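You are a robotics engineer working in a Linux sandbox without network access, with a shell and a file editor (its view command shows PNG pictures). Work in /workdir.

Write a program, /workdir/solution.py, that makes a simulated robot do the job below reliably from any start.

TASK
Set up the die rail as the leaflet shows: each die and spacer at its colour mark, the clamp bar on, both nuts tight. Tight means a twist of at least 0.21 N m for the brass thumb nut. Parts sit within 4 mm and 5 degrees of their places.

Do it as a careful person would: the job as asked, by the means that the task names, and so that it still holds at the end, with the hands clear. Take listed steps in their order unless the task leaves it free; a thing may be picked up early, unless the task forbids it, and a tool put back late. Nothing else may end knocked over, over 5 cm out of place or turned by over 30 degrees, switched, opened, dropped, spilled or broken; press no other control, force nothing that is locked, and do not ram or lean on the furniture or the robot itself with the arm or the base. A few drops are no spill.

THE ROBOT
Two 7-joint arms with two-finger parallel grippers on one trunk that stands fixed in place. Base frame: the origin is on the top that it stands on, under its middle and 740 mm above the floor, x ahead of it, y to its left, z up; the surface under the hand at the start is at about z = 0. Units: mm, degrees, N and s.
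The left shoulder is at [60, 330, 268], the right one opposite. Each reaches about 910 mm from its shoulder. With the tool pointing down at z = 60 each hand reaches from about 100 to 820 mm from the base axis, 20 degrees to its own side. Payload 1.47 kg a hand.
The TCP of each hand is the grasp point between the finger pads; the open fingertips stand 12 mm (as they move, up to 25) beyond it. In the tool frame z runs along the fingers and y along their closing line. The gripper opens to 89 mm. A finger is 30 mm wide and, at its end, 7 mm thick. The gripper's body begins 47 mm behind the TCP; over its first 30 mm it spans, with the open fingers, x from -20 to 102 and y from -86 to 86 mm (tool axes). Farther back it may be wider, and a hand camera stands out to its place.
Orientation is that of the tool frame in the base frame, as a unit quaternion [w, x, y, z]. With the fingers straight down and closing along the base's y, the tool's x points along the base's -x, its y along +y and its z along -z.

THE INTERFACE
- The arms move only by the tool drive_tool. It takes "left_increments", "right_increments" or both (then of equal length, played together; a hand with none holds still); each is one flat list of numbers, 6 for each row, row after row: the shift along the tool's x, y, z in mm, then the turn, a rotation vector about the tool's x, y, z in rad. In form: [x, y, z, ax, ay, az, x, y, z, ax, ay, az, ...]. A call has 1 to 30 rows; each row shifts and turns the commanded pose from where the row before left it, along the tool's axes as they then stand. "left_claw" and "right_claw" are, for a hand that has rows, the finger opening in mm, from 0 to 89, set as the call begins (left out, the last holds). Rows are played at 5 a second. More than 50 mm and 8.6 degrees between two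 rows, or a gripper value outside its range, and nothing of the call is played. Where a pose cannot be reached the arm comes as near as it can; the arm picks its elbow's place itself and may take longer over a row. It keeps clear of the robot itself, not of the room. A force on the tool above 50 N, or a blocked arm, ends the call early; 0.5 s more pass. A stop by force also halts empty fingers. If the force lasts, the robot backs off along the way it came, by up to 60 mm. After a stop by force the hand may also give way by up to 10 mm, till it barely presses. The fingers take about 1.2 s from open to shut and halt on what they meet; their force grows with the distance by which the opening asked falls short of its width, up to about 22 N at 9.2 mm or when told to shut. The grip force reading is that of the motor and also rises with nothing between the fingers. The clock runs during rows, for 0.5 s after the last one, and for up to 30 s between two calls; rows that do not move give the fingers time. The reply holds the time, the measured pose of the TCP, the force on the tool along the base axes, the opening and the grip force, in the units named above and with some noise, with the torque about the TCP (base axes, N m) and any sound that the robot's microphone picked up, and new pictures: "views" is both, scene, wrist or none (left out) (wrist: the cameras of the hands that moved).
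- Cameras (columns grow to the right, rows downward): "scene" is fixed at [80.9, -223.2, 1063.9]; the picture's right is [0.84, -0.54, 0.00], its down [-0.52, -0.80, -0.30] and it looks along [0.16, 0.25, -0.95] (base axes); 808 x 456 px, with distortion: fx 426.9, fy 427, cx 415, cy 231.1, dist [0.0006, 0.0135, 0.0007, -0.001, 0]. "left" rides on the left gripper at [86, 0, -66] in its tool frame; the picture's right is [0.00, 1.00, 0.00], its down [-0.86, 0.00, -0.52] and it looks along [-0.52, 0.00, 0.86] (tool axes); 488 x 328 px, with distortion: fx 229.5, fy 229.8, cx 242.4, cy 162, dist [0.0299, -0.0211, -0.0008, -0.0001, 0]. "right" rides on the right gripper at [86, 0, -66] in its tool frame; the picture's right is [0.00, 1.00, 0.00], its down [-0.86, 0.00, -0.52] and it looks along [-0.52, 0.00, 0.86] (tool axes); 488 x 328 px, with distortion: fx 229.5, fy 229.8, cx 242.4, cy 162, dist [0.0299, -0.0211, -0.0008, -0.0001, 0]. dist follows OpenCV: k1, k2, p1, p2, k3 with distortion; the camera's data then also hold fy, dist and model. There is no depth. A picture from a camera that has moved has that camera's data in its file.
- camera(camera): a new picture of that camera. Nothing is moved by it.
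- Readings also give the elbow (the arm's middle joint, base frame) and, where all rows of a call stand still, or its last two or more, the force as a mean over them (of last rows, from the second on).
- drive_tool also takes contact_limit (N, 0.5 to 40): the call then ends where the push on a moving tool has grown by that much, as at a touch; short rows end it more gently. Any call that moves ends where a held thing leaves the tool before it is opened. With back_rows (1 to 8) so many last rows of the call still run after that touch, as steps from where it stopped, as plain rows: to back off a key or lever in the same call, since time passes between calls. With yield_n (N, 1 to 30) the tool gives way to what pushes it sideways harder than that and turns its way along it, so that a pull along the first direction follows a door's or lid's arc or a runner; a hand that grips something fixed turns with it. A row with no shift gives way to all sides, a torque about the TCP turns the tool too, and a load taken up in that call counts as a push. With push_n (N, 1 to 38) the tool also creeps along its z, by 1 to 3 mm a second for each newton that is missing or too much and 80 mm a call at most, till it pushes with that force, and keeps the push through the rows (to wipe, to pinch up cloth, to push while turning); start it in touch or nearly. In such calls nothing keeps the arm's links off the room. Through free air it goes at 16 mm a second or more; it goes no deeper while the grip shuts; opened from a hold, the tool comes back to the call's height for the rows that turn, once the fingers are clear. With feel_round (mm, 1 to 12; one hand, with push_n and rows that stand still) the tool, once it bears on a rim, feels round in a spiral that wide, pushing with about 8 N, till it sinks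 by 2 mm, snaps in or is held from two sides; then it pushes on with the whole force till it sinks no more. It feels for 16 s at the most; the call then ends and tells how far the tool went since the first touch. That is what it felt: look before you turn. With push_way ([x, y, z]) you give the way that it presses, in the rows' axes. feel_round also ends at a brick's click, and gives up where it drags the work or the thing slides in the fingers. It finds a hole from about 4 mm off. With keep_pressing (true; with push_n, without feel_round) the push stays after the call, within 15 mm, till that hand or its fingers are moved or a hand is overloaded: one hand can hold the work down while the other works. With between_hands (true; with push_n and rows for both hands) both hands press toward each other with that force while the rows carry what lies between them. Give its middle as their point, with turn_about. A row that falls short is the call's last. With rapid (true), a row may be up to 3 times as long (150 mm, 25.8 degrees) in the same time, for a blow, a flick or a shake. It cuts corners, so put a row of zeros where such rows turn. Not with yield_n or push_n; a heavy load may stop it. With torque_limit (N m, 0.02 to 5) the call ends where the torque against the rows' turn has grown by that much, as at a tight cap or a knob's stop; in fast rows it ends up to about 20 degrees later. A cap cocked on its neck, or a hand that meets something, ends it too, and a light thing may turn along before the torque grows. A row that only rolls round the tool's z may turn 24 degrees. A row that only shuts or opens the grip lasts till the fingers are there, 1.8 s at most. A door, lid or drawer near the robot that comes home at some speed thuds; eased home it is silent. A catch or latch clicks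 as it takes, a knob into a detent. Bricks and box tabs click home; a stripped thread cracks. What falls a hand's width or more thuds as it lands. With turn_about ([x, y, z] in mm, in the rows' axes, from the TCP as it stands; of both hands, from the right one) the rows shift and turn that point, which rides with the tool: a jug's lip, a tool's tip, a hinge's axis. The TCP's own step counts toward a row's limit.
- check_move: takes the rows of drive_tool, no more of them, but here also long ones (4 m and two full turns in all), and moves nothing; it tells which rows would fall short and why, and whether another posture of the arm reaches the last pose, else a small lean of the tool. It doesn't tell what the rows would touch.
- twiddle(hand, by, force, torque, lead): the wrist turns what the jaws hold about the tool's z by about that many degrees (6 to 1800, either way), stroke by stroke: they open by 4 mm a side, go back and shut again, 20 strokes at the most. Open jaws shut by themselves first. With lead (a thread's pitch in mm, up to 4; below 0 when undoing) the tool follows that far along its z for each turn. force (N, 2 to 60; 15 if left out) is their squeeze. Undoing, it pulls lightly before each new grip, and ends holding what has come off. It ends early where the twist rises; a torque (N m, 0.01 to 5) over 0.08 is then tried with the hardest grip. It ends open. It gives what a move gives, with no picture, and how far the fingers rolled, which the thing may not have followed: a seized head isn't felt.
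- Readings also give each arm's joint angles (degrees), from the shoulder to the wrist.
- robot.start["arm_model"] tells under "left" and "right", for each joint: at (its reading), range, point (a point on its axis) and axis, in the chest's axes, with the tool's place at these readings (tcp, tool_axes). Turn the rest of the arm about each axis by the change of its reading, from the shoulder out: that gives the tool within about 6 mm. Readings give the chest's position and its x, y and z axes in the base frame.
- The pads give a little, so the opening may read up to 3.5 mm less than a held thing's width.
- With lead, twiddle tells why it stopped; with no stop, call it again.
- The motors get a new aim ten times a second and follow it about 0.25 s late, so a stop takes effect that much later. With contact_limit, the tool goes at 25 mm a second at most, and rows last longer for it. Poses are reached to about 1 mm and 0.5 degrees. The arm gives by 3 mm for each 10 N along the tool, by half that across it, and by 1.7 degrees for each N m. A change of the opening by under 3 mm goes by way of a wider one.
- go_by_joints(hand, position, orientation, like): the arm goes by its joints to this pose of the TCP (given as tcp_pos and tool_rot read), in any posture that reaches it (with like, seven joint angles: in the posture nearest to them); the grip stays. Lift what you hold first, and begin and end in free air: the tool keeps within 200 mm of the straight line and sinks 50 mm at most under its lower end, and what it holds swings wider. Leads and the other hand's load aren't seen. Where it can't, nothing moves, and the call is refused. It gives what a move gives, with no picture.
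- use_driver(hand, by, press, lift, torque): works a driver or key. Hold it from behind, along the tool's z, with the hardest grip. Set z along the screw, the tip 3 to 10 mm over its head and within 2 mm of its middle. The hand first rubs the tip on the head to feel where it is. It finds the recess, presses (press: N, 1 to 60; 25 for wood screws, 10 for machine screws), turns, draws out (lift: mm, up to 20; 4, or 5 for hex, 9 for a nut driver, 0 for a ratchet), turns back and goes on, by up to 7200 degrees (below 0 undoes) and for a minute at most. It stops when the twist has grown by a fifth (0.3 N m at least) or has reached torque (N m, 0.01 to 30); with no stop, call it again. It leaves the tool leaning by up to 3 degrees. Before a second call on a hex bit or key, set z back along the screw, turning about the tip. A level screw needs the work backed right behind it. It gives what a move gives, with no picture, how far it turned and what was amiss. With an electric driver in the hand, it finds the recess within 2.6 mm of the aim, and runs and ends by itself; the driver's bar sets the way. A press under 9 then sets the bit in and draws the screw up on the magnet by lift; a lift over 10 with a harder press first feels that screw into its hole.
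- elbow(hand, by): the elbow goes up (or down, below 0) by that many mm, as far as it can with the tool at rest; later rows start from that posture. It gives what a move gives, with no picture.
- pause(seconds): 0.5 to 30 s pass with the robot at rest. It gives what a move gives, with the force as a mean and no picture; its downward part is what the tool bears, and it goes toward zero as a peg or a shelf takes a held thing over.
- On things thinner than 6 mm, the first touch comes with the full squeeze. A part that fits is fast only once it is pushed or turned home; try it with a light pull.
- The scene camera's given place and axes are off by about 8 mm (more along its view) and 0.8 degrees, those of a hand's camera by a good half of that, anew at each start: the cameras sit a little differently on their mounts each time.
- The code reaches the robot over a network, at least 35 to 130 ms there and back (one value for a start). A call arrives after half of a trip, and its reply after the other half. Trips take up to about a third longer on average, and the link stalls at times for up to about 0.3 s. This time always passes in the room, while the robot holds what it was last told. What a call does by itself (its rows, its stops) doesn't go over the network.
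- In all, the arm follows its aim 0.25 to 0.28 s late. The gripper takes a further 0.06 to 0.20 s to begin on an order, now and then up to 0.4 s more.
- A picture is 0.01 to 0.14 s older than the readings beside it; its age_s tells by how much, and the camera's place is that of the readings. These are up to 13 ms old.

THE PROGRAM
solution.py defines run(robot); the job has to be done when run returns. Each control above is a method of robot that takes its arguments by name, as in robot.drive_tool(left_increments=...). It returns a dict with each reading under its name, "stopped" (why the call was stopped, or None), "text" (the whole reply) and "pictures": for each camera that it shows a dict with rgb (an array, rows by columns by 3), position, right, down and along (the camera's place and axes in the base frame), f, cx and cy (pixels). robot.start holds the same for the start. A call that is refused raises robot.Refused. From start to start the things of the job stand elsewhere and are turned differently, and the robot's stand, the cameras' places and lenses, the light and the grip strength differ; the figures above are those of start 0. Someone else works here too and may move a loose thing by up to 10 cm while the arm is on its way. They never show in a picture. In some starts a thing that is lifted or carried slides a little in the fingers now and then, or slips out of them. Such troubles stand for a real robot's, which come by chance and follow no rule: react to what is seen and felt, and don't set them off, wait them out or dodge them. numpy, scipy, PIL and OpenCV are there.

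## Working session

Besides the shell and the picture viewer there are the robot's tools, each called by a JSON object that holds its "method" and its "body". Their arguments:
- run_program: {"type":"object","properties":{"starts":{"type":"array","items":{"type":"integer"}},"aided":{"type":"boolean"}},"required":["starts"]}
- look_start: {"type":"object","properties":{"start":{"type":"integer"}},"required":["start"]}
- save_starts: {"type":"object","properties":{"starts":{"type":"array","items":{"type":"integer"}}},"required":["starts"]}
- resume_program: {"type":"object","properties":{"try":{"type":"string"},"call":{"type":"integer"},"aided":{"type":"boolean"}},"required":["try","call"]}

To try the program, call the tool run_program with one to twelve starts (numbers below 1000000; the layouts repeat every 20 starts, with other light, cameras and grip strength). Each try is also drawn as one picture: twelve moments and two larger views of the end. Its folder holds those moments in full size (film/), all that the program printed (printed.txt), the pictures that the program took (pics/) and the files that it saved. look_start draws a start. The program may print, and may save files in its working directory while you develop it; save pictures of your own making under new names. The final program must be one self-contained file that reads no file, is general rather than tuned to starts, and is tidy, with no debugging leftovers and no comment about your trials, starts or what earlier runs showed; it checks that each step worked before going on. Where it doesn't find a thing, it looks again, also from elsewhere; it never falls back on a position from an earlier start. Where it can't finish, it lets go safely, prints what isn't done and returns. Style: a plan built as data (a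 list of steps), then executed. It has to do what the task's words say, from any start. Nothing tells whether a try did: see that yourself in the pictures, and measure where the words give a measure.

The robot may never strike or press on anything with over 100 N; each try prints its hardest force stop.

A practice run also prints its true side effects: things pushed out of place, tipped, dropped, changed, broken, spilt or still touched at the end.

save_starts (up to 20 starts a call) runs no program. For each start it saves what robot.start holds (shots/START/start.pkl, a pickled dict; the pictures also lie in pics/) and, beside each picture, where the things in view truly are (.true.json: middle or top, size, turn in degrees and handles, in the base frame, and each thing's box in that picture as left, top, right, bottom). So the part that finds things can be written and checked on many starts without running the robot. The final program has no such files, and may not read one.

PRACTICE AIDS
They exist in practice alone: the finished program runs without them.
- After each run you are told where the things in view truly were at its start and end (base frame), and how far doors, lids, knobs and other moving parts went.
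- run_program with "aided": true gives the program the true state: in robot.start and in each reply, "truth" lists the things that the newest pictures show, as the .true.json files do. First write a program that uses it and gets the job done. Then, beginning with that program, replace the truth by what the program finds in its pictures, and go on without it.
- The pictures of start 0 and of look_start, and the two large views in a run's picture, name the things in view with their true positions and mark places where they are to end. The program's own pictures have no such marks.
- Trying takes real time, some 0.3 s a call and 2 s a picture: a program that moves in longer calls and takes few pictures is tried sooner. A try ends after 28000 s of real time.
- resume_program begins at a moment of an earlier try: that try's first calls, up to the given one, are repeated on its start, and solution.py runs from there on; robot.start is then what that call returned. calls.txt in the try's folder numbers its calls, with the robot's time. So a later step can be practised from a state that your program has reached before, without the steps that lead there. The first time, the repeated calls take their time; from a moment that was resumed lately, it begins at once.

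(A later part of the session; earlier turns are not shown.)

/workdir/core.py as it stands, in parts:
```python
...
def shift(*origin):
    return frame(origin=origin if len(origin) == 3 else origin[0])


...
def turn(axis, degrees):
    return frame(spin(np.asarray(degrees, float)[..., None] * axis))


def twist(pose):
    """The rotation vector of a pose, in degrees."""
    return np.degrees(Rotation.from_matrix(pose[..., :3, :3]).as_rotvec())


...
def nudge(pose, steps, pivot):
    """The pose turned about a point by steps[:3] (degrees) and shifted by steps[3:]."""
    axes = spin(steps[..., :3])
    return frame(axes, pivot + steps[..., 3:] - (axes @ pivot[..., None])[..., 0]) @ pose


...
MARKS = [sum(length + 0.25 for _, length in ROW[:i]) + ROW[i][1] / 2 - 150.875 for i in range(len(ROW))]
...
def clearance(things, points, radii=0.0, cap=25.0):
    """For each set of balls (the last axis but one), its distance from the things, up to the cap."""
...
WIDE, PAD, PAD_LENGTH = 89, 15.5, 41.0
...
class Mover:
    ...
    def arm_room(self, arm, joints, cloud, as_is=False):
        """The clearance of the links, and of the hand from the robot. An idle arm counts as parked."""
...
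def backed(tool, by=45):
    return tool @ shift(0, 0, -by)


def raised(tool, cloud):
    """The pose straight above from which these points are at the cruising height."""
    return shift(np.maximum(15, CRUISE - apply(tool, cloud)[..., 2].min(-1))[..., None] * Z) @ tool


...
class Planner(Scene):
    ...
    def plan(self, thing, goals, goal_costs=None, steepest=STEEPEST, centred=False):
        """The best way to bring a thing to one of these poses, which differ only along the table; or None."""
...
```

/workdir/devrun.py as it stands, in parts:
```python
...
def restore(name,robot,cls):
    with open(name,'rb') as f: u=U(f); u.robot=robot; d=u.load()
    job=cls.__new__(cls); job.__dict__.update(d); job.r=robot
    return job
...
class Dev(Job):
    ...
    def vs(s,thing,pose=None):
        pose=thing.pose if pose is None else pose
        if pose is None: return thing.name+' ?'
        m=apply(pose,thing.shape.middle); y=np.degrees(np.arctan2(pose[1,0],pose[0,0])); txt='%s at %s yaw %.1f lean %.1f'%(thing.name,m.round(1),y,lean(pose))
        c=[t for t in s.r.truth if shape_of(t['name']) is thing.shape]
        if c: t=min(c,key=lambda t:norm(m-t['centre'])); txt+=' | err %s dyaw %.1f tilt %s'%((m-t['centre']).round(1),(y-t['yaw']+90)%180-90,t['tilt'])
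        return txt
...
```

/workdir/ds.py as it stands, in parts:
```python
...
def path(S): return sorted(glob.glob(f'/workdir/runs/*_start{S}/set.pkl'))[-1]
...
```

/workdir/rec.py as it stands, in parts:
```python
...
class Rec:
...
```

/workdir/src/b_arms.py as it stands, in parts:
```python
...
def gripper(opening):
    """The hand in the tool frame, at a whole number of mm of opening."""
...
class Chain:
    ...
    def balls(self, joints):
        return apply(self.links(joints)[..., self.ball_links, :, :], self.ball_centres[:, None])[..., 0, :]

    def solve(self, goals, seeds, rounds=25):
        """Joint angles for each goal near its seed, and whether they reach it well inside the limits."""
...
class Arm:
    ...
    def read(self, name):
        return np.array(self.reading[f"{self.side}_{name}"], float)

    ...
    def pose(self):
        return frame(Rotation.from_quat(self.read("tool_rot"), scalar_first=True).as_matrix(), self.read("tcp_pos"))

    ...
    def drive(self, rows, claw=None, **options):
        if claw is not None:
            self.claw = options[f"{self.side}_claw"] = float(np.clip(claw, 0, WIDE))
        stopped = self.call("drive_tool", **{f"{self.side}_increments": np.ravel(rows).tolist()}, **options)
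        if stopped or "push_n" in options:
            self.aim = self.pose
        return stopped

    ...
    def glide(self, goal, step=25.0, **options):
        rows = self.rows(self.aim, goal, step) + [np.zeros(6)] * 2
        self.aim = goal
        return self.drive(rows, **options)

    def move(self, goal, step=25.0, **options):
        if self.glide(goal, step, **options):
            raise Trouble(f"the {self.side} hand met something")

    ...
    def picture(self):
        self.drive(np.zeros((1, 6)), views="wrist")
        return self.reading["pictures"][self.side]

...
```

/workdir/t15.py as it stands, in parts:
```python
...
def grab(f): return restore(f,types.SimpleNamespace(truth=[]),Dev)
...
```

```bash
cd /workdir && for s in 0 1 2 5; do echo == $s; sed -n '/STEP seat/,$p' runs/011_start$s/log.txt | grep -E "^[A-Za-z]|REFUSED" | grep -v STEP | cut -c1-220; done
```

```text
== 0
TAKE blue die at [ 284.7 -309.2   36.5] yaw -85.5 lean 0.0 | err [-0.3 -0.2  0.5] dyaw 0.5 tilt 0 left c2.7 w24 open[40 40] lean 0>0 g[-0.  0. 24.] goal [324.9  112.29  14.  ]
HOLD trusted blue die at [324.6 112.5 118.2] yaw -90.2 lean 0.2 | err [-0.4  0.5  0.2] dyaw -0.2 tilt 0
DOWN 0.4 in rail [-117.52    0.03   14.38]
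DOWN 0.2 in rail [-122.08    0.73   14.58]
SEATED [-0.6   0.32  0.  ] blue die at [324.9 111.6  40. ] yaw -89.7 lean 0.0 | err [-0.1  0.6  0. ] dyaw 0.3 tilt 0
TAKE white die at [445.8 219.5  26. ] yaw -53.9 lean 0.0 | err [-0.2 -0.5 -0. ] dyaw 0.1 tilt 0 right c4.3 w24 open[40 35] lean 0>0 g[-7.5  0.  24. ] goal [324.93  69.64  14.  ]
HOLD trusted white die at [324.9  69.8 117.9] yaw 90.0 lean 0.2 | err [-0.1 -0.2  0.9] dyaw 0.0 tilt 0
DOWN 0.8 in rail [-75.89  -0.07  14.78]
DOWN 0.3 in rail [-78.49   0.43  15.08]
SEATED [ 0.08 -0.16  0.  ] white die at [324.5  68.2  40. ] yaw 90.5 lean 0.0 | err [-0.5 -0.8  0. ] dyaw 0.5 tilt 0
TAKE spacer at [301.6 348.3  29.9] yaw 85.7 lean 0.0 | err [-0.4 -0.7 -0.1] dyaw -0.3 tilt 0 left c5.7 w24 open[40 31] lean 0>0 g[-5.  0. 24.] goal [324.95  41.99  14.  ]
HOLD trusted spacer at [325.2  41.7 112.8] yaw 90.2 lean 0.1 | err [0.2 1.7 0.8] dyaw 0.2 tilt 0
DOWN 0.3 in rail [-48.12  -0.    14.27]
DOWN 0.0 in rail [-51.22   0.56  14.27]
SEATED [0.11 0.7  0.  ] spacer at [325.4  40.4  34. ] yaw 90.2 lean 0.0 | err [0.4 0.4 0. ] dyaw 0.2 tilt 0
TAKE red die at [ 562.2 -325.8   26.2] yaw 0.7 lean 0.0 | err [0.2 0.2 0.2] dyaw 0.7 tilt 0 right c2.2 w24 open[40 40] lean 0>0 g[-0.  0. 24.] goal [324.99   1.84  14.  ]
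HOLD trusted red die at [325.4   1.6 117.5] yaw 89.8 lean 0.3 | err [ 0.4 -0.4 -0.5] dyaw -0.2 tilt 0
DOWN 0.2 in rail [-7.95  0.91 14.18]
DOWN 0.6 in rail [-10.82  -0.12  14.78]
SEATED [-0.98 -0.39  0.  ] red die at [324.3   1.2  40. ] yaw 89.9 lean 0.0 | err [-0.7 -0.8  0. ] dyaw -0.1 tilt 0
TAKE green die at [135.1 125.1  25.8] yaw 168.7 lean 0.0 | err [-0.9  0.1 -0.2] dyaw -0.3 tilt 0 right c3.9 w24 open[40 31] lean 0>0 g[-0.  0. 21.] goal [325.02 -40.81  14.  ]
HOLD trusted green die at [325.1 -41.2 118.1] yaw 90.2 lean 0.1 | err [ 0.1 -0.2  0.1] dyaw 0.2 tilt 0
DOWN 0.6 in rail [34.65  0.44 14.58]
DOWN 0.0 in rail [31.31  0.48 14.58]
SEATED [ 0.05 -0.14  0.  ] green die at [324.6 -42.6  40. ] yaw 90.1 lean 0.0 | err [-0.4 -0.6  0. ] dyaw 0.1 tilt 0
TAKE spacer at [ 459.  -399.5   20.8] yaw 3.1 lean 0.0 | err [-0.   0.5  0.8] dyaw 0.1 tilt 0 right c4.8 w24 open[40 31] lean 0>0 g[ 5. -0. 21.] goal [325.05 -73.46  14.  ]
HOLD trusted spacer at [324.8 -73.2 112. ] yaw -89.7 lean 0.1 | err [-0.2  0.8  1. ] dyaw 0.3 tilt 1
DOWN 8.2 in rail [67.05  0.66 22.19]
FAILED Traceback (most recent call last):
core.Trouble: the spacer did not go into the slot
== 1
TAKE blue die at [ 347.1 -264.8   35.5] yaw -89.9 lean 0.0 | err [ 0.1  0.2 -0.5] dyaw 0.1 tilt 0 left c2.2 w24 open[40 40] lean 0>0 g[-0.  0. 24.] goal [324.89 162.15  14.  ]
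HOLD trusted blue die at [324.7 161.9 118.6] yaw -89.8 lean 0.0 | err [-0.3  0.9  0.6] dyaw 0.2 tilt 0
MOVED green die at [294.3 284.7  24.6] yaw 12.1 lean 33.6 | err [0.3 0.7 0.6] dyaw 0.1 tilt 34 area 0.05 vote 0.50
FAILED Traceback (most recent call last):
core.Trouble: no longer in its place: green die
== 2
TAKE blue die at [ 388.9 -330.3   26.1] yaw 122.1 lean 0.0 | err [-0.1 -0.3  0.1] dyaw 0.1 tilt 0 right c2.5 w24 open[40 40] lean 0>0 g[ 0.  0. 24.] goal [325.11 212.24  14.  ]
HOLD trusted blue die at [325.2 212.3 118.4] yaw -90.0 lean 0.2 | err [0.2 0.3 0.4] dyaw 0.0 tilt 0
DOWN 0.6 in rail [-118.23    0.73   14.58]
DOWN -0.2 in rail [-121.53   -0.29   14.38]
SEATED [-0.68 -0.38  0.  ] blue die at [324.4 211.6  40. ] yaw -90.0 lean 0.0 | err [-0.6  0.6  0. ] dyaw -0.0 tilt 0
TAKE white die at [546.6 451.4  26.5] yaw 88.0 lean 0.0 | err [-0.4 -0.6  0.5] dyaw 0.0 tilt 0 left c5.0 w24 open[40 31] lean 0>0 g[-5.  0. 24.] goal [325.1  169.59  14.  ]
HOLD trusted white die at [325.7 170.4 118.3] yaw 90.0 lean 0.2 | err [-0.3  0.4  0.3] dyaw 0.0 tilt 0
DOWN 0.9 in rail [-75.87   0.6   14.9 ]
DOWN 0.8 in rail [-78.92   0.47  15.66]
SEATED [-0.39  0.8   0.  ] white die at [325.6 168.6  40. ] yaw 89.7 lean 0.0 | err [ 0.6 -0.4  0. ] dyaw -0.3 tilt 0
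TAKE spacer at [407.4 486.1  20.6] yaw 59.5 lean 0.0 | err [0.4 0.1 0.6] dyaw 0.5 tilt 0 left c4.2 w24 open[40 35] lean 0>0 g[ 5. -0. 21.] goal [325.09 141.94  14.  ]
weak purple die at [371.4 384.3  36.5] yaw 89.5 lean 0.0 | err [-0.6  0.3  0.5] dyaw -0.5 tilt 0 area 0.24 vote 0.44
HOLD trusted spacer at [325.  141.9 112.3] yaw -90.2 lean 0.2 | err [ 0.  -0.1  0.3] dyaw -0.2 tilt 0
DOWN 0.3 in rail [-47.66   0.42  14.3 ]
DOWN 0.0 in rail [-51.56   0.52  14.3 ]
SEATED [-1.19  0.1   0.  ] spacer at [324.9 141.6  34. ] yaw -89.9 lean 0.0 | err [-0.1  0.6  0. ] dyaw 0.1 tilt 0
TAKE red die at [ 592.5 -222.3   26.6] yaw -30.6 lean 0.0 | err [ 0.5 -0.3  0.6] dyaw 0.4 tilt 0 right c4.4 w24 open[31 40] lean 0>0 g[ 2.5 -0.  24. ] goal [325.08 101.79  14.  ]
HOLD trusted red die at [325.2 102.  117.7] yaw 89.8 lean 0.1 | err [ 0.2 -0.   0.7] dyaw -0.2 tilt 0
DOWN 0.8 in rail [-8.23  0.31 14.78]
DOWN -0.1 in rail [-11.09   0.43  14.69]
SEATED [-1.35 -0.17  0.  ] red die at [324.6 101.5  40. ] yaw 90.5 lean 0.0 | err [-0.4  0.5  0. ] dyaw 0.5 tilt 0
TAKE green die at [334.7 514.   26.1] yaw -11.3 lean 0.0 | err [-0.3 -0.   0.1] dyaw 0.7 tilt 0 left c4.0 w24 open[40 31] lean 0>0 g[-0.  0. 24.] goal [325.07  59.14  14.  ]
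weak purple die at [371.4 384.3  36.5] yaw 89.5 lean 0.0 | err [-0.6  0.3  0.5] dyaw -0.5 tilt 0 area 0.71 vote 0.42
HOLD trusted green die at [324.7  59.3 117.5] yaw -90.0 lean 0.2 | err [-0.3  0.3 -0.5] dyaw 0.0 tilt 0
DOWN 0.3 in rail [34.73  0.33 14.28]
DOWN -0.3 in rail [31.03 -0.07 13.98]
SEATED [-1.06 -0.39  0.  ] green die at [324.4  58.5  40. ] yaw -90.1 lean 0.0 | err [-0.6  0.5  0. ] dyaw -0.1 tilt 0
TAKE spacer at [ 415.  -220.2   30.2] yaw 91.9 lean 0.0 | err [ 0.  -0.2  0.2] dyaw -0.1 tilt 0 right c4.7 w24 open[40 31] lean 0>0 g[-2.5  0.  24. ] goal [325.07  26.49  14.  ]
HOLD trusted spacer at [324.8  26.6 112. ] yaw 90.2 lean 0.2 | err [-0.2 -0.4 -0. ] dyaw 0.2 tilt 0
DOWN 0.1 in rail [67.33  0.73 14.09]
DOWN 0.1 in rail [64.17 -0.15 14.18]
SEATED [-1.74 -0.52  0.  ] spacer at [324.2  26.4  34. ] yaw 89.7 lean 0.0 | err [-0.8  0.4  0. ] dyaw -0.3 tilt 0
TAKE yellow die at [ 160.8 -196.3   25.2] yaw 11.4 lean 0.0 | err [-0.2 -0.3 -0.8] dyaw -0.6 tilt 0 left c4.2 w24 open[40 31] lean 0>0 g[-2.5  0.  24. ] goal [325.06  -3.66  14.  ]
   REFUSED go_by_joints left position=[158.4, -196.8, 108.1] it found no way there; nothing moved [ 79.  21.  -0. 111.  -0.  48.  91.]
FAILED ng.pose @ way.grip), gripper(WIDE).cloud), way.joints[0])
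core.Trouble: go_by_joints was refused: it found no way there; nothing moved
== 5
TAKE blue die at [ 341.5 -341.9   34.8] yaw 90.6 lean 0.0 | err [-0.5  0.1 -1.2] dyaw 0.6 tilt 0 right c3.2 w24 open[40 40] lean 0>0 g[-0.  0. 24.] goal [324.9  111.91  14.  ]
HOLD trusted blue die at [324.8 111.9 117.9] yaw 90.2 lean 0.0 | err [-0.2 -1.1 -1.1] dyaw 0.2 tilt 0
DOWN -1.6 in rail [-117.42    0.3    12.38]
DOWN 0.1 in rail [-121.03    0.09   12.48]
SEATED [-0.75 -0.03  0.  ] blue die at [324.6 111.4  40. ] yaw 89.9 lean 0.0 | err [-0.4  0.4  0. ] dyaw -0.1 tilt 0
TAKE white die at [586.3 308.1  26. ] yaw -130.0 lean 0.0 | err [0.3 0.1 0. ] dyaw 0.0 tilt 0 left c5.0 w24 open[40 31] lean 0>0 g[ 5.  0. 21.] goal [324.9   69.26  14.  ]
HOLD trusted white die at [325.1  69.1 118.2] yaw -90.3 lean 0.3 | err [0.1 0.1 0.2] dyaw -0.3 tilt 1
DOWN 0.1 in rail [-75.7    0.39  14.08]
DOWN 1.4 in rail [-78.76   0.65  15.48]
SEATED [-0.36  0.97  0.  ] white die at [325.6  68.2  40. ] yaw -89.3 lean 0.0 | err [ 0.6 -0.8  0. ] dyaw 0.7 tilt 0
TAKE spacer at [278.6 380.8  20.3] yaw -63.2 lean 0.0 | err [-0.4 -0.2  0.3] dyaw -0.2 tilt 0 left c6.8 w24 open[40 35] lean 0>0 g[-5.  0. 24.] goal [324.9   41.61  14.  ]
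HOLD trusted spacer at [324.9  41.5 111.7] yaw 90.1 lean 0.1 | err [-0.1 -0.5 -0.3] dyaw 0.1 tilt 1
MOVED bar rest at [454.3 -38.6   7. ] yaw -91.0 lean 0.0 | err [-0.7 -0.6 -1. ] dyaw 0.0 tilt 0 area 0.16 vote 0.96
FAILED Traceback (most recent call last):
core.Trouble: no longer in its place: bar rest
```

```bash
cd /workdir && tail -32 runs/011_start0/log.txt | grep -E "^ +[0-9]" | cut -c1-200; echo; tail -32 runs/011_start2/log.txt | grep -E "^ +[0-9R]" | tail -6| cut -c1-200; ls runs/011_start2 runs/011_start0; cat > solution.py <<'E'
import sys; sys.path.insert(0,'/workdir')
from devrun import *
def run(robot):
    r=rec.Rec(robot); job=restore('/workdir/runs/011_start2/fail_216.pkl',r,Dev)
    for a in job.arms: a.reading=robot.start
    arm=job.arms[0]; t=[t for t in job.small if t.name=='yellow die'][0]
    w=job.plan(t,job.rail.pose@shift(MARKS[6],0,14)@t.shape.twins,steepest=16)
    goal=raised(backed(t.pose@w.grip),gripper(WIDE).cloud)
    print(goal.round(2),arm.pose.round(2),arm.joints,job.arms[1].joints)
    for g in goal,shift(0,0,60)@goal,shift(30,30,0)@goal,goal@turn(Z,180), t.pose@w.grip:
        m=inv(arm.pose)@g
        print(robot.check_move(left_increments=np.r_[m[:3,3],np.radians(twist(m))].tolist())['text'][:500])
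E
```

```text
  185 t463 [0.0+2.4] drive r right=[3.8, -0.1, 0.0, 0.1, -0.1, 0.1] contact_limit=4 -> [325.5, -41.1, 63.1] F[-1.9, 0.0, -3.6] w24.0 g22.0   
  186 t465 [0.0+1.5] drive r right=[0.0, 0.0, 9.0, 0.0, -0.0, 0.0] contact_limit=3 -> [325.2, -41.2, 60.5] F[-0.3, -0.5, -2.2] w24.0 g21.8  stopped in row 6 (right hand): the force on the tool changed
  187 t466 [0.0+1.1] drive r right=[0.0, 0.0, 0.0, 0.0, 0.0, 0.0] right_claw=31.0 -> [325.4, -40.9, 60.6] F[1.0, 0.0, -0.6] w30.7 g0.1   
  188 t469 [0.0+1.5] drive r right=[0.0, 0.0, -45.0, 0.0, 0.0, 0.0] contact_limit=8 -> [325.5, -41.0, 104.4] F[0.2, 0.4, 0.1] w30.7 g0.1   
  189 t470 [0.0+0.7] drive r right=[0.0, 0.0, -15.0, 0.0, 0.0, 0.0] right_claw=89.0 -> [326.1, -41.4, 119.5] F[-0.2, 0.3, -0.5] w88.8 g0.8   
  190 t471 [0.0+1.5] drive r right=[0.0, 0.0, 0.0, 0.0, 0.0, 0.0] views=wrist -> [326.0, -41.4, 119.5] F[-0.1, -1.0, 0.5] w88.8 g0.0   
  191 t477 [3.6+3.2] go_by r position=[464.0, -399.2, 106.7] -> [464.2, -398.6, 106.5] F[0.7, 0.4, 0.1] w88.8 g0.1 25.0  
  192 t479 [0.0+1.8] drive r right=[0.0, 0.0, 0.0, 0.0, 0.0, 0.0] views=wrist -> [464.3, -398.6, 106.5] F[0.2, -0.2, -0.3] w88.8 g0.0   
  193 t481 [0.7+1.4] drive r right=[0.0, -0.3, 15.0, 0.0, -0.0, 0.4] right_claw=40.0 -> [463.6, -398.6, 91.3] F[0.3, -0.2, -0.2] w40.1 g0.1   
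  194 t484 [0.0+2.5] drive r right=[-0.0, 0.0, 45.0, 0.0, 0.0, 0.0] contact_limit=6 -> [463.7, -398.4, 47.0] F[0.2, -0.1, -0.4] w40.1 g0.1   
  195 t486 [0.0+2.1] drive r right=[0.0, 0.0, 0.0, 0.0, 0.0, 0.0] right_claw=0.0 -> [463.7, -398.4, 47.0] F[1.1, 0.5, 0.5] w23.9 g21.4   
  196 t488 [0.0+3.1] drive r right=[-0.0, -0.0, -15.0, 0.0, 0.0, 0.0] contact_limit=18 -> [465.4, -398.6, 62.1] F[-0.5, 0.8, -0.2] w23.9 g21.8   
  197 t490 [0.0+2.7] drive r right=[-0.0, -0.0, -76.2, 0.0, 0.0, 0.0] -> [464.6, -399.1, 138.4] F[0.6, -0.5, -0.8] w23.9 g21.8   
  198 t494 [0.1+4.6] go_by r position=[325.1, -78.5, 137.9] -> [325.0, -78.1, 138.1] F[-0.6, -1.0, 0.0] w23.9 g21.9 2.0  
  199 t495 [0.0+1.9] drive r right=[0.0, 0.0, 0.0, 0.0, 0.0, 0.0] views=wrist -> [324.9, -78.2, 137.9] F[0.6, 0.0, -1.0] w23.9 g21.8   
  200 t497 [0.6+1.8] drive r right=[4.0, 0.0, 18.0, 0.0, -0.0, 0.0] -> [325.2, -82.9, 119.3] F[0.0, -0.5, -0.1] w23.9 g21.7   
  201 t500 [0.0+3.2] drive r right=[0.0, 0.0, 46.0, 0.0, -0.0, 0.0] contact_limit=5 -> [325.2, -81.7, 73.4] F[-0.4, -0.3, -0.5] w23.9 g21.8   
  202 t501 [0.0+1.4] drive r right=[0.0, 0.0, 9.0, 0.0, -0.0, 0.0] contact_limit=5 -> [325.5, -82.0, 68.1] F[-1.2, 0.3, -0.2] w23.9 g21.6  stopped in row 3 (right hand): the force on the tool changed 

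  210 t528 [0.0+0.9] drive r right=[0.0, -0.0, -15.0, 0.0, 0.0, 0.0] right_claw=89.0 -> [324.4, 23.5, 123.3] F[-0.1, -0.4, -0.1] w88.8 g0.1   
  211 t529 [0.0+1.3] drive r right=[0.0, 0.0, 0.0, 0.0, 0.0, 0.0] views=wrist -> [324.4, 23.5, 123.3] F[0.2, -1.0, 0.5] w88.8 g0.1   
  212 t535 [3.6+2.3] go_by r position=[455.4, -348.4, 300.5] -> [455.1, -349.6, 301.5] F[1.0, -0.5, 0.2] w88.8 g0.1 1.0  
  213 t537 [0.0+1.2] go_by r position=[230.0, -600.0, 320.0] -> [229.7, -599.9, 319.8] F[-0.1, 0.1, 0.3] w88.8 g0.0 1.0  
  214 t540 [0.1+1.6] go_by l position=[495.6, 246.3, 311.0] -> [495.6, 246.3, 310.8] F[1.1, 0.3, -0.5] w88.8 g0.0 2.0  
   REFUSED go_by_joints left position=[158.4, -196.8, 108.1] it found no way there; nothing moved [ 79.  21.  -0. 111.  -0.  48.  91.]
runs/011_start0:
calls.txt
ck_103.pkl
ck_125.pkl
ck_147.pkl
ck_170.pkl
ck_190.pkl
ck_81.pkl
fail_202.pkl
film
film.png
hand_114_goal.pkl
hand_136_goal.pkl
hand_159_goal.pkl
hand_179_goal.pkl
hand_199_goal.pkl
hand_92_goal.pkl
log.txt
pics
printed.txt
rec.pkl
solution.py

runs/011_start2:
calls.txt
ck_103.pkl
ck_125.pkl
ck_145.pkl
ck_167.pkl
ck_189.pkl
ck_211.pkl
ck_82.pkl
fail_214.pkl
film
film.png
hand_114_goal.pkl
hand_134_goal.pkl
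hand_156_goal.pkl
hand_178_goal.pkl
hand_200_goal.pkl
hand_92_goal.pkl
log.txt
pics
printed.txt
rec.pkl
solution.py
```

{"method": "resume_program", "body": {"try": "011_start2", "call": 216, "aided": true}}

```text
refused: call: 1 to 214 in that try
```

```bash
cd /workdir && sed -i 's/fail_216/fail_214/' solution.py; tail -4 runs/011_start2/calls.txt | cut -c1-200; grep -E "^  202" runs/011_start0/log.txt
```

```text
211 529.3 s drive_tool
212 534.7 s go_by_joints
213 536.6 s go_by_joints
214 539.6 s go_by_joints
  202 t501 [0.0+1.4] drive r right=[0.0, 0.0, 9.0, 0.0, -0.0, 0.0] contact_limit=5 -> [325.5, -82.0, 68.1] F[-1.2, 0.3, -0.2] w23.9 g21.6  stopped in row 3 (right hand): the force on the tool changed by as much as was asked; the commanded pose now lies on the row's line, as far along as the tool got 
```

{"method": "resume_program", "body": {"try": "011_start2", "call": 214, "aided": true}}

```text
start 2: the program ran to its end; ended at 543 s after 5 calls; force stops 0; side effects: none; picture: runs/012_start2/film.png
truly, at the start (base frame, mm): green-marked die middle [335.0, 514.0, 26.0], turned -12.0 degrees; gap spacer middle [407.0, 486.0, 20.0], turned -121.0 degrees; purple-marked die middle [372.0, 384.0, 36.0], turned -90.0 degrees; white-marked die middle [547.0, 452.0, 26.0], turned 88.0 degrees; yellow-marked die middle [161.0, -196.0, 26.0], turned -168.0 degrees; blue-marked die middle [389.0, -330.0, 26.0], turned -58.0 degrees; gap spacer middle [415.0, -220.0, 30.0], turned -88.0 degrees; red-marked die middle [592.0, -222.0, 26.0], turned 149.0 degrees; clamp bar middle [419.0, 114.0, 36.0], turned -93.0 degrees; brass thumb nut middle [478.0, 147.0, 17.0], turned -93.0 degrees; brass thumb nut middle [489.0, 64.0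, 17.0], turned 37.0 degrees; die block middle [378.0, -222.0, 10.0], turned -88.0 degrees; die block middle [334.0, 384.0, 10.0], turned -90.0 degrees; leaflet middle [623.0, 57.0, 133.0], turned -91.0 degrees; bar rest middle [448.0, 113.0, 8.0], turned -93.0 degrees
truly, at the end (base frame, mm): green-marked die middle [325.0, 59.0, 40.0], turned -90.0 degrees; gap spacer middle [325.0, 141.0, 34.0], turned 90.0 degrees; purple-marked die middle [372.0, 384.0, 36.0], turned -90.0 degrees; white-marked die middle [325.0, 169.0, 40.0], turned 90.0 degrees; yellow-marked die middle [161.0, -196.0, 26.0], turned -168.0 degrees; blue-marked die middle [325.0, 211.0, 40.0], turned 90.0 degrees; gap spacer middle [325.0, 26.0, 34.0], turned -90.0 degrees; red-marked die middle [325.0, 101.0, 40.0], turned -90.0 degrees; clamp bar middle [419.0, 114.0, 36.0], turned -93.0 degrees; brass thumb nut middle [478.0, 147.0, 17.0], turned -93.0 degrees; brass thumb nut middle [489.0, 64.0, 17.0], turned 37.0 degrees; leaflet middle [622.0, 57.0, 133.0], turned -91.0 degrees; bar rest middle [448.0, 113.0, 8.0], turned -93.0 degrees; die block middle [334.0, 384.0, 10.0], turned -90.0 degrees
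[[   0.98    0.2    -0.    160.84]
 [   0.2    -0.98   -0.   -196.31]
 [  -0.     -0.     -1.    108.1 ]
 [   0.      0.      0.      1.  ]] [[  0.86   0.51   0.   495.4 ]
 [  0.51  -0.86   0.01 247.9 ]
 [  0.    -0.01  -1.   310.8 ]
 [  0.     0.     0.     1.  ]] [  9.6  -7.    1.2 111.   -0.2  76.1  41.5] [-56.3 -31.4  -1.  130.7  -0.5  80.6  -7.1]
left hand would fall short: row 1 (row 1: the arm would meet the other arm; short by 17.0 mm and 1.0 degrees; no clear posture reaches the last pose from here; it does with the tool turned by [-15.0, -3.0, 0.0] degrees about the base axes)
left hand would fall short: row 1 (row 1: the arm would meet the other arm; short by 21.0 mm and 1.0 degrees; no clear posture reaches the last pose from here; it does with the tool turned by [-12.0, 8.0, 0.0] degrees about the base axes)
every row is in reach
left hand would fall short: row 1 (row 1: the arm would meet the robot's body; short by 154.0 mm and 42.0 degrees; no clear posture reaches the last pose from here; it does with the tool turned by [-15.0, -3.0, 0.0] degrees about the base axes)
left hand would fall short: row 1 (row 1: the arm would meet the other arm; short by 16.0 mm and 1.0 degrees; no clear posture reaches the last pose from here; it does with the tool turned by [-8.0, -12.0, 0.0] degrees about the base axes)
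```

```bash
cd /workdir && cat > solution.py <<'E'
import sys; sys.path.insert(0,'/workdir')
from devrun import *
def run(robot):
    r=rec.Rec(robot); job=restore('/workdir/runs/011_start0/fail_202.pkl',r,Dev)
    for a in job.arms: a.reading=robot.start
    arm=job.arms[1]; p0=arm.pose
    def show(tag): print(tag,arm.pose[:3,3],twist(arm.pose@inv(p0)),arm.read('ft_force'),arm.read('torque'),arm.reading['t'],arm.reading['text'].split('\n')[0][:200] if 'push' in tag else '')
    def tr(): arm.picture(); print('   ',job.vs(arm.load,arm.pose@arm.hold))
    for dx in 0,1.2,-2.4:
      for mode in 'push yield','push','limit':
        arm.move(shift(0,0,6)@arm.pose,5); arm.move(shift(dx,0,5)@p0,5); show('above %s'%dx)
        if mode=='push yield': arm.drive(np.zeros((10,6)),push_n=8,yield_n=1.5)
        if mode=='push': arm.drive(np.zeros((10,6)),push_n=10)
        if mode=='limit': arm.glide(shift(dx,0,-12)@p0,1.0,contact_limit=14)
        show(mode); arm.aim=arm.pose
      tr()
E
cat > t16.py <<'E'
from t15 import *
E
sed -n 1,12p t15.py
```

```text
from devrun import *
from ds import overlay,sheet
import types
def grab(f): return restore(f,types.SimpleNamespace(truth=[]),Dev)
if __name__=='__main__':
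    ims=[]
    for f in sys.argv[1:]:
        j=grab(f); v=j.lastview; th=[Thing('l',a.load.shape,a.pose@a.hold) for a in j.arms if a.load]
        ims+=[overlay(v,[],2),overlay(v,th+[t for t in j.known() if t in j.small+[j.bar]]+v.robot[:1],2)]
    sheet('view/a.png',ims,2)
```

{"method": "resume_program", "body": {"try": "011_start0", "call": 202, "aided": true}}

```text
start 0: the program ran to its end; ended at 549 s after 30 calls; force stops 0; side effects: dr gap1 is still touched; picture: runs/013_start0/film.png
truly, at the start (base frame, mm): green-marked die middle [136.0, 125.0, 26.0], turned 169.0 degrees; gap spacer middle [302.0, 349.0, 30.0], turned -94.0 degrees; purple-marked die middle [377.0, 343.0, 36.0], turned -94.0 degrees; white-marked die middle [446.0, 220.0, 26.0], turned -54.0 degrees; yellow-marked die middle [308.0, -404.0, 26.0], turned 15.0 degrees; blue-marked die middle [285.0, -309.0, 36.0], turned -86.0 degrees; gap spacer middle [459.0, -400.0, 20.0], turned -177.0 degrees; red-marked die middle [562.0, -326.0, 26.0], turned -180.0 degrees; clamp bar middle [429.0, -23.0, 36.0], turned -92.0 degrees; brass thumb nut middle [496.0, 48.0, 11.0], turned 37.0 degrees; brass thumb nut middle [495.0, -133.0, 11.0], turned -1.0 degrees; bar rest middle [458.0, -24.0, 8.0], turned -92.0 degrees; leaflet middle [629.0, -10.0, 133.0], turned -90.0 degrees; die block middle [322.0, -307.0, 10.0], turned -86.0 degrees; die block middle [339.0, 346.0, 10.0], turned -94.0 degrees
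truly, at the end (base frame, mm): green-marked die middle [325.0, -42.0, 40.0], turned 90.0 degrees; gap spacer middle [325.0, 41.0, 34.0], turned -90.0 degrees; purple-marked die middle [377.0, 343.0, 36.0], turned -94.0 degrees; white-marked die middle [325.0, 69.0, 40.0], turned 90.0 degrees; blue-marked die middle [325.0, 111.0, 40.0], turned -90.0 degrees; gap spacer middle [325.0, -78.0, 34.0], turned 90.0 degrees; red-marked die middle [325.0, 1.0, 40.0], turned -90.0 degrees; clamp bar middle [429.0, -23.0, 36.0], turned -92.0 degrees; brass thumb nut middle [496.0, 48.0, 11.0], turned 37.0 degrees; brass thumb nut middle [495.0, -133.0, 11.0], turned -1.0 degrees; bar rest middle [458.0, -24.0, 8.0], turned -92.0 degrees; die block middle [322.0, -307.0, 10.0], turned -86.0 degrees; leaflet middle [629.0, -10.0, 133.0], turned -90.0 degrees; die block middle [339.0, 346.0, 10.0], turned -94.0 degrees
above 0 [325.1 -82.7  67.1] [-0.   -0.16 -0.49] [ 0.9 -0.4  0.5] [ 0.01 -0.01  0.02] 501.9 
push yield [325.3 -82.4  60.8] [ 0.16 -0.49 -0.49] [ 0.1 -1.3  4.3] [ 0.01 -0.13 -0.02] 504.5 t: 504.5
above 0 [325.2 -83.8  66.9] [-0.32  0.32  0.24] [ 2.6 -1.  -1.5] [-0.06 -0.18 -0.05] 507.1 
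push [325.2 -83.1  60.8] [0.08 0.08 0.24] [ 2. -1.  8.] [ 0.09 -0.18 -0.02] 509.6 t: 509.6
above 0 [324.9 -83.3  64.7] [-0.4   0.08  0.16] [ 3.1 -0.4 -1.2] [-0.04 -0.22 -0.07] 512.2 
limit [324.8 -83.   60.9] [-0.16  0.16  0.32] [ 2.3  0.5 -0.2] [ 0.03 -0.09 -0.04] 515.1 
    spacer at [324.4 -78.5  35.1] yaw -89.8 lean 0.5 | err [-0.6  0.5  1.1] dyaw 0.2 tilt 1
above 1.2 [325.2 -82.5  69.2] [-0.08  0.24 -0.32] [0.2 0.1 0.9] [-0.01  0.01 -0.01] 518.5 
push yield [325.3 -82.2  60.9] [ 0.16 -0.16 -0.49] [ 1.3 -1.3  7.8] [ 0.05 -0.03  0.01] 521.1 t: 521.1
above 1.2 [324.7 -84.   64.6] [-0.16 -0.16  0.  ] [ 0.6 -0.6 -0.2] [-0.02 -0.08  0.01] 523.6 
push [325.9 -82.6  60.6] [ 0.08  0.24 -0.  ] [-1.6 -0.7  8.5] [ 0.05 -0.08 -0.03] 526.2 t: 526.2
above 1.2 [325.5 -82.5  66.1] [-0.16 -0.16  0.  ] [-1.7 -0.4 -0.5] [ 0.    0.02 -0.01] 528.8 
limit [325.6 -83.2  61. ] [-0.08  0.08  0.  ] [ 0.3 -0.2  0.1] [-0.01 -0.02  0.01] 531.9 
    spacer at [325.5 -78.2  35.1] yaw -89.8 lean 0.4 | err [0.5 0.8 1.1] dyaw 0.2 tilt 0
above -2.4 [322.7 -82.3  70. ] [ 0.08 -0.08 -0.  ] [2.5 1.1 1.2] [ 0.05 -0.1  -0.05] 535.2 
push yield [324.9 -83.   60.8] [ 0.08 -0.08 -0.  ] [-0.6 -2.7  8.3] [ 0.1  -0.01  0.01] 537.8 t: 537.8
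above -2.4 [324.  -83.6  67.6] [-0.08 -0.57 -0.16] [ 6.5 -1.  -1.3] [-0.03 -0.32  0.02] 540.4 
push [324.4 -83.   60.8] [ 0.24 -0.24 -0.16] [ 2.  -1.8  8. ] [ 0.   -0.04  0.  ] 542.9 t: 542.9
above -2.4 [323.8 -83.5  66.5] [-0.24 -0.73  0.  ] [11.   0.8 -3.3] [-0.03 -0.49 -0.07] 545.5 
limit [324.4 -82.1  60.9] [-0.16 -0.32  0.  ] [ 1.9 -0.4  1.5] [-0.02 -0.01 -0.03] 548.6 
    spacer at [324.5 -77.1  35. ] yaw -89.8 lean 0.2 | err [-0.5  0.9  1. ] dyaw 0.2 tilt 0
```

```bash
cd /workdir && export OMP_NUM_THREADS=1 OPENBLAS_NUM_THREADS=1 && cat > t16.py <<'E'
from t15 import *
job=grab('runs/011_start2/fail_214.pkl'); arm,o=job.arms
g=np.array([[.98,.2,0,160.84],[.2,-.98,0,-196.31],[0,0,-1,108.1],[0,0,0,1]]); g[:3,:3]=Rotation.from_matrix(g[:3,:3]).as_matrix()
for h in g,shift(0,0,60)@g,shift(30,30,0)@g,shift(11,13,0)@g,nudge(g,np.array([-15,-3,0,0,0,0.]),g[:3,3]),shift(0,0,-60)@g:
    j=arm.chain.solve(h[None],np.array([79,21,0,111,0,48,91.]))[0]
    b=arm.chain.balls(j)[0]; t=o.chain.balls(o.joints); r=arm.chain.radii
    d=norm(b[:,None]-t[None],axis=-1)-r[:,None]-r; i=np.unravel_index(d.argmin(),d.shape)
    tr=job.things[0]
    print(d.min(),i,b[i[0]],t[i[1]],job.arm_room(arm,j,gripper(89).cloud,True),[round(float(clearance([tr],b[k][None],r[k],cap=99.))) for k in range(9,14)])
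print(o.chain.points, o.chain.balls(o.joints))
print(job.table.shape.hull.low,job.table.shape.hull.high)
E
python3 t16.py
```

```text
34.58388521891149 (np.int64(12), np.int64(1)) [ 160.81 -196.27  347.89] [  39.03 -297.94  330.56] [25.] [99, 99, 71, 99, 99]
34.646582510932916 (np.int64(12), np.int64(2)) [ 160.82 -196.29  407.9 ] [  17.96 -265.98  393.01] [25.] [99, 99, 99, 99, 99]
75.10253813601972 (np.int64(13), np.int64(2)) [ 190.8  -166.28  377.9 ] [  17.96 -265.98  393.01] [25.] [99, 99, 99, 99, 99]
50.31569723515284 (np.int64(13), np.int64(2)) [ 171.82 -183.3   377.9 ] [  17.96 -265.98  393.01] [25.] [99, 99, 84, 99, 99]
66.5214026360531 (np.int64(13), np.int64(2)) [ 146.87 -126.5   368.34] [  17.96 -265.98  393.01] [25.] [91, 88, 99, 99, 99]
34.176311468037795 (np.int64(13), np.int64(1)) [ 160.81 -196.22  317.89] [  39.03 -297.94  330.56] [25.] [92, 89, 62, 62, 78]
[[  60.1  -329.9   268.1 ]
 [  60.1  -329.9   268.1 ]
 [  60.08 -329.89  561.11]
 [ 112.6  -329.85  561.1 ]
 [  35.09 -329.91  903.6 ]
 [  35.09 -329.91  903.6 ]
 [ -40.87 -329.91 1000.61]] [[  60.1  -329.9   268.1 ]
 [  39.03 -297.94  330.56]
 [  17.96 -265.98  393.01]
 [  -3.11 -234.02  455.47]
 [ -24.17 -202.07  517.92]
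 [  -0.19 -239.88  545.35]
 [  37.58 -298.95  549.57]
 [  75.34 -358.01  553.8 ]
 [ 113.11 -417.07  558.02]
 [ 150.87 -476.14  562.24]
 [ 188.64 -535.2   566.46]
 [ 229.68 -599.22  519.58]
 [ 229.72 -599.11  559.58]
 [ 229.74 -599.04  589.58]]
[ -85. -505. -200.] [725. 685.  -8.]
```

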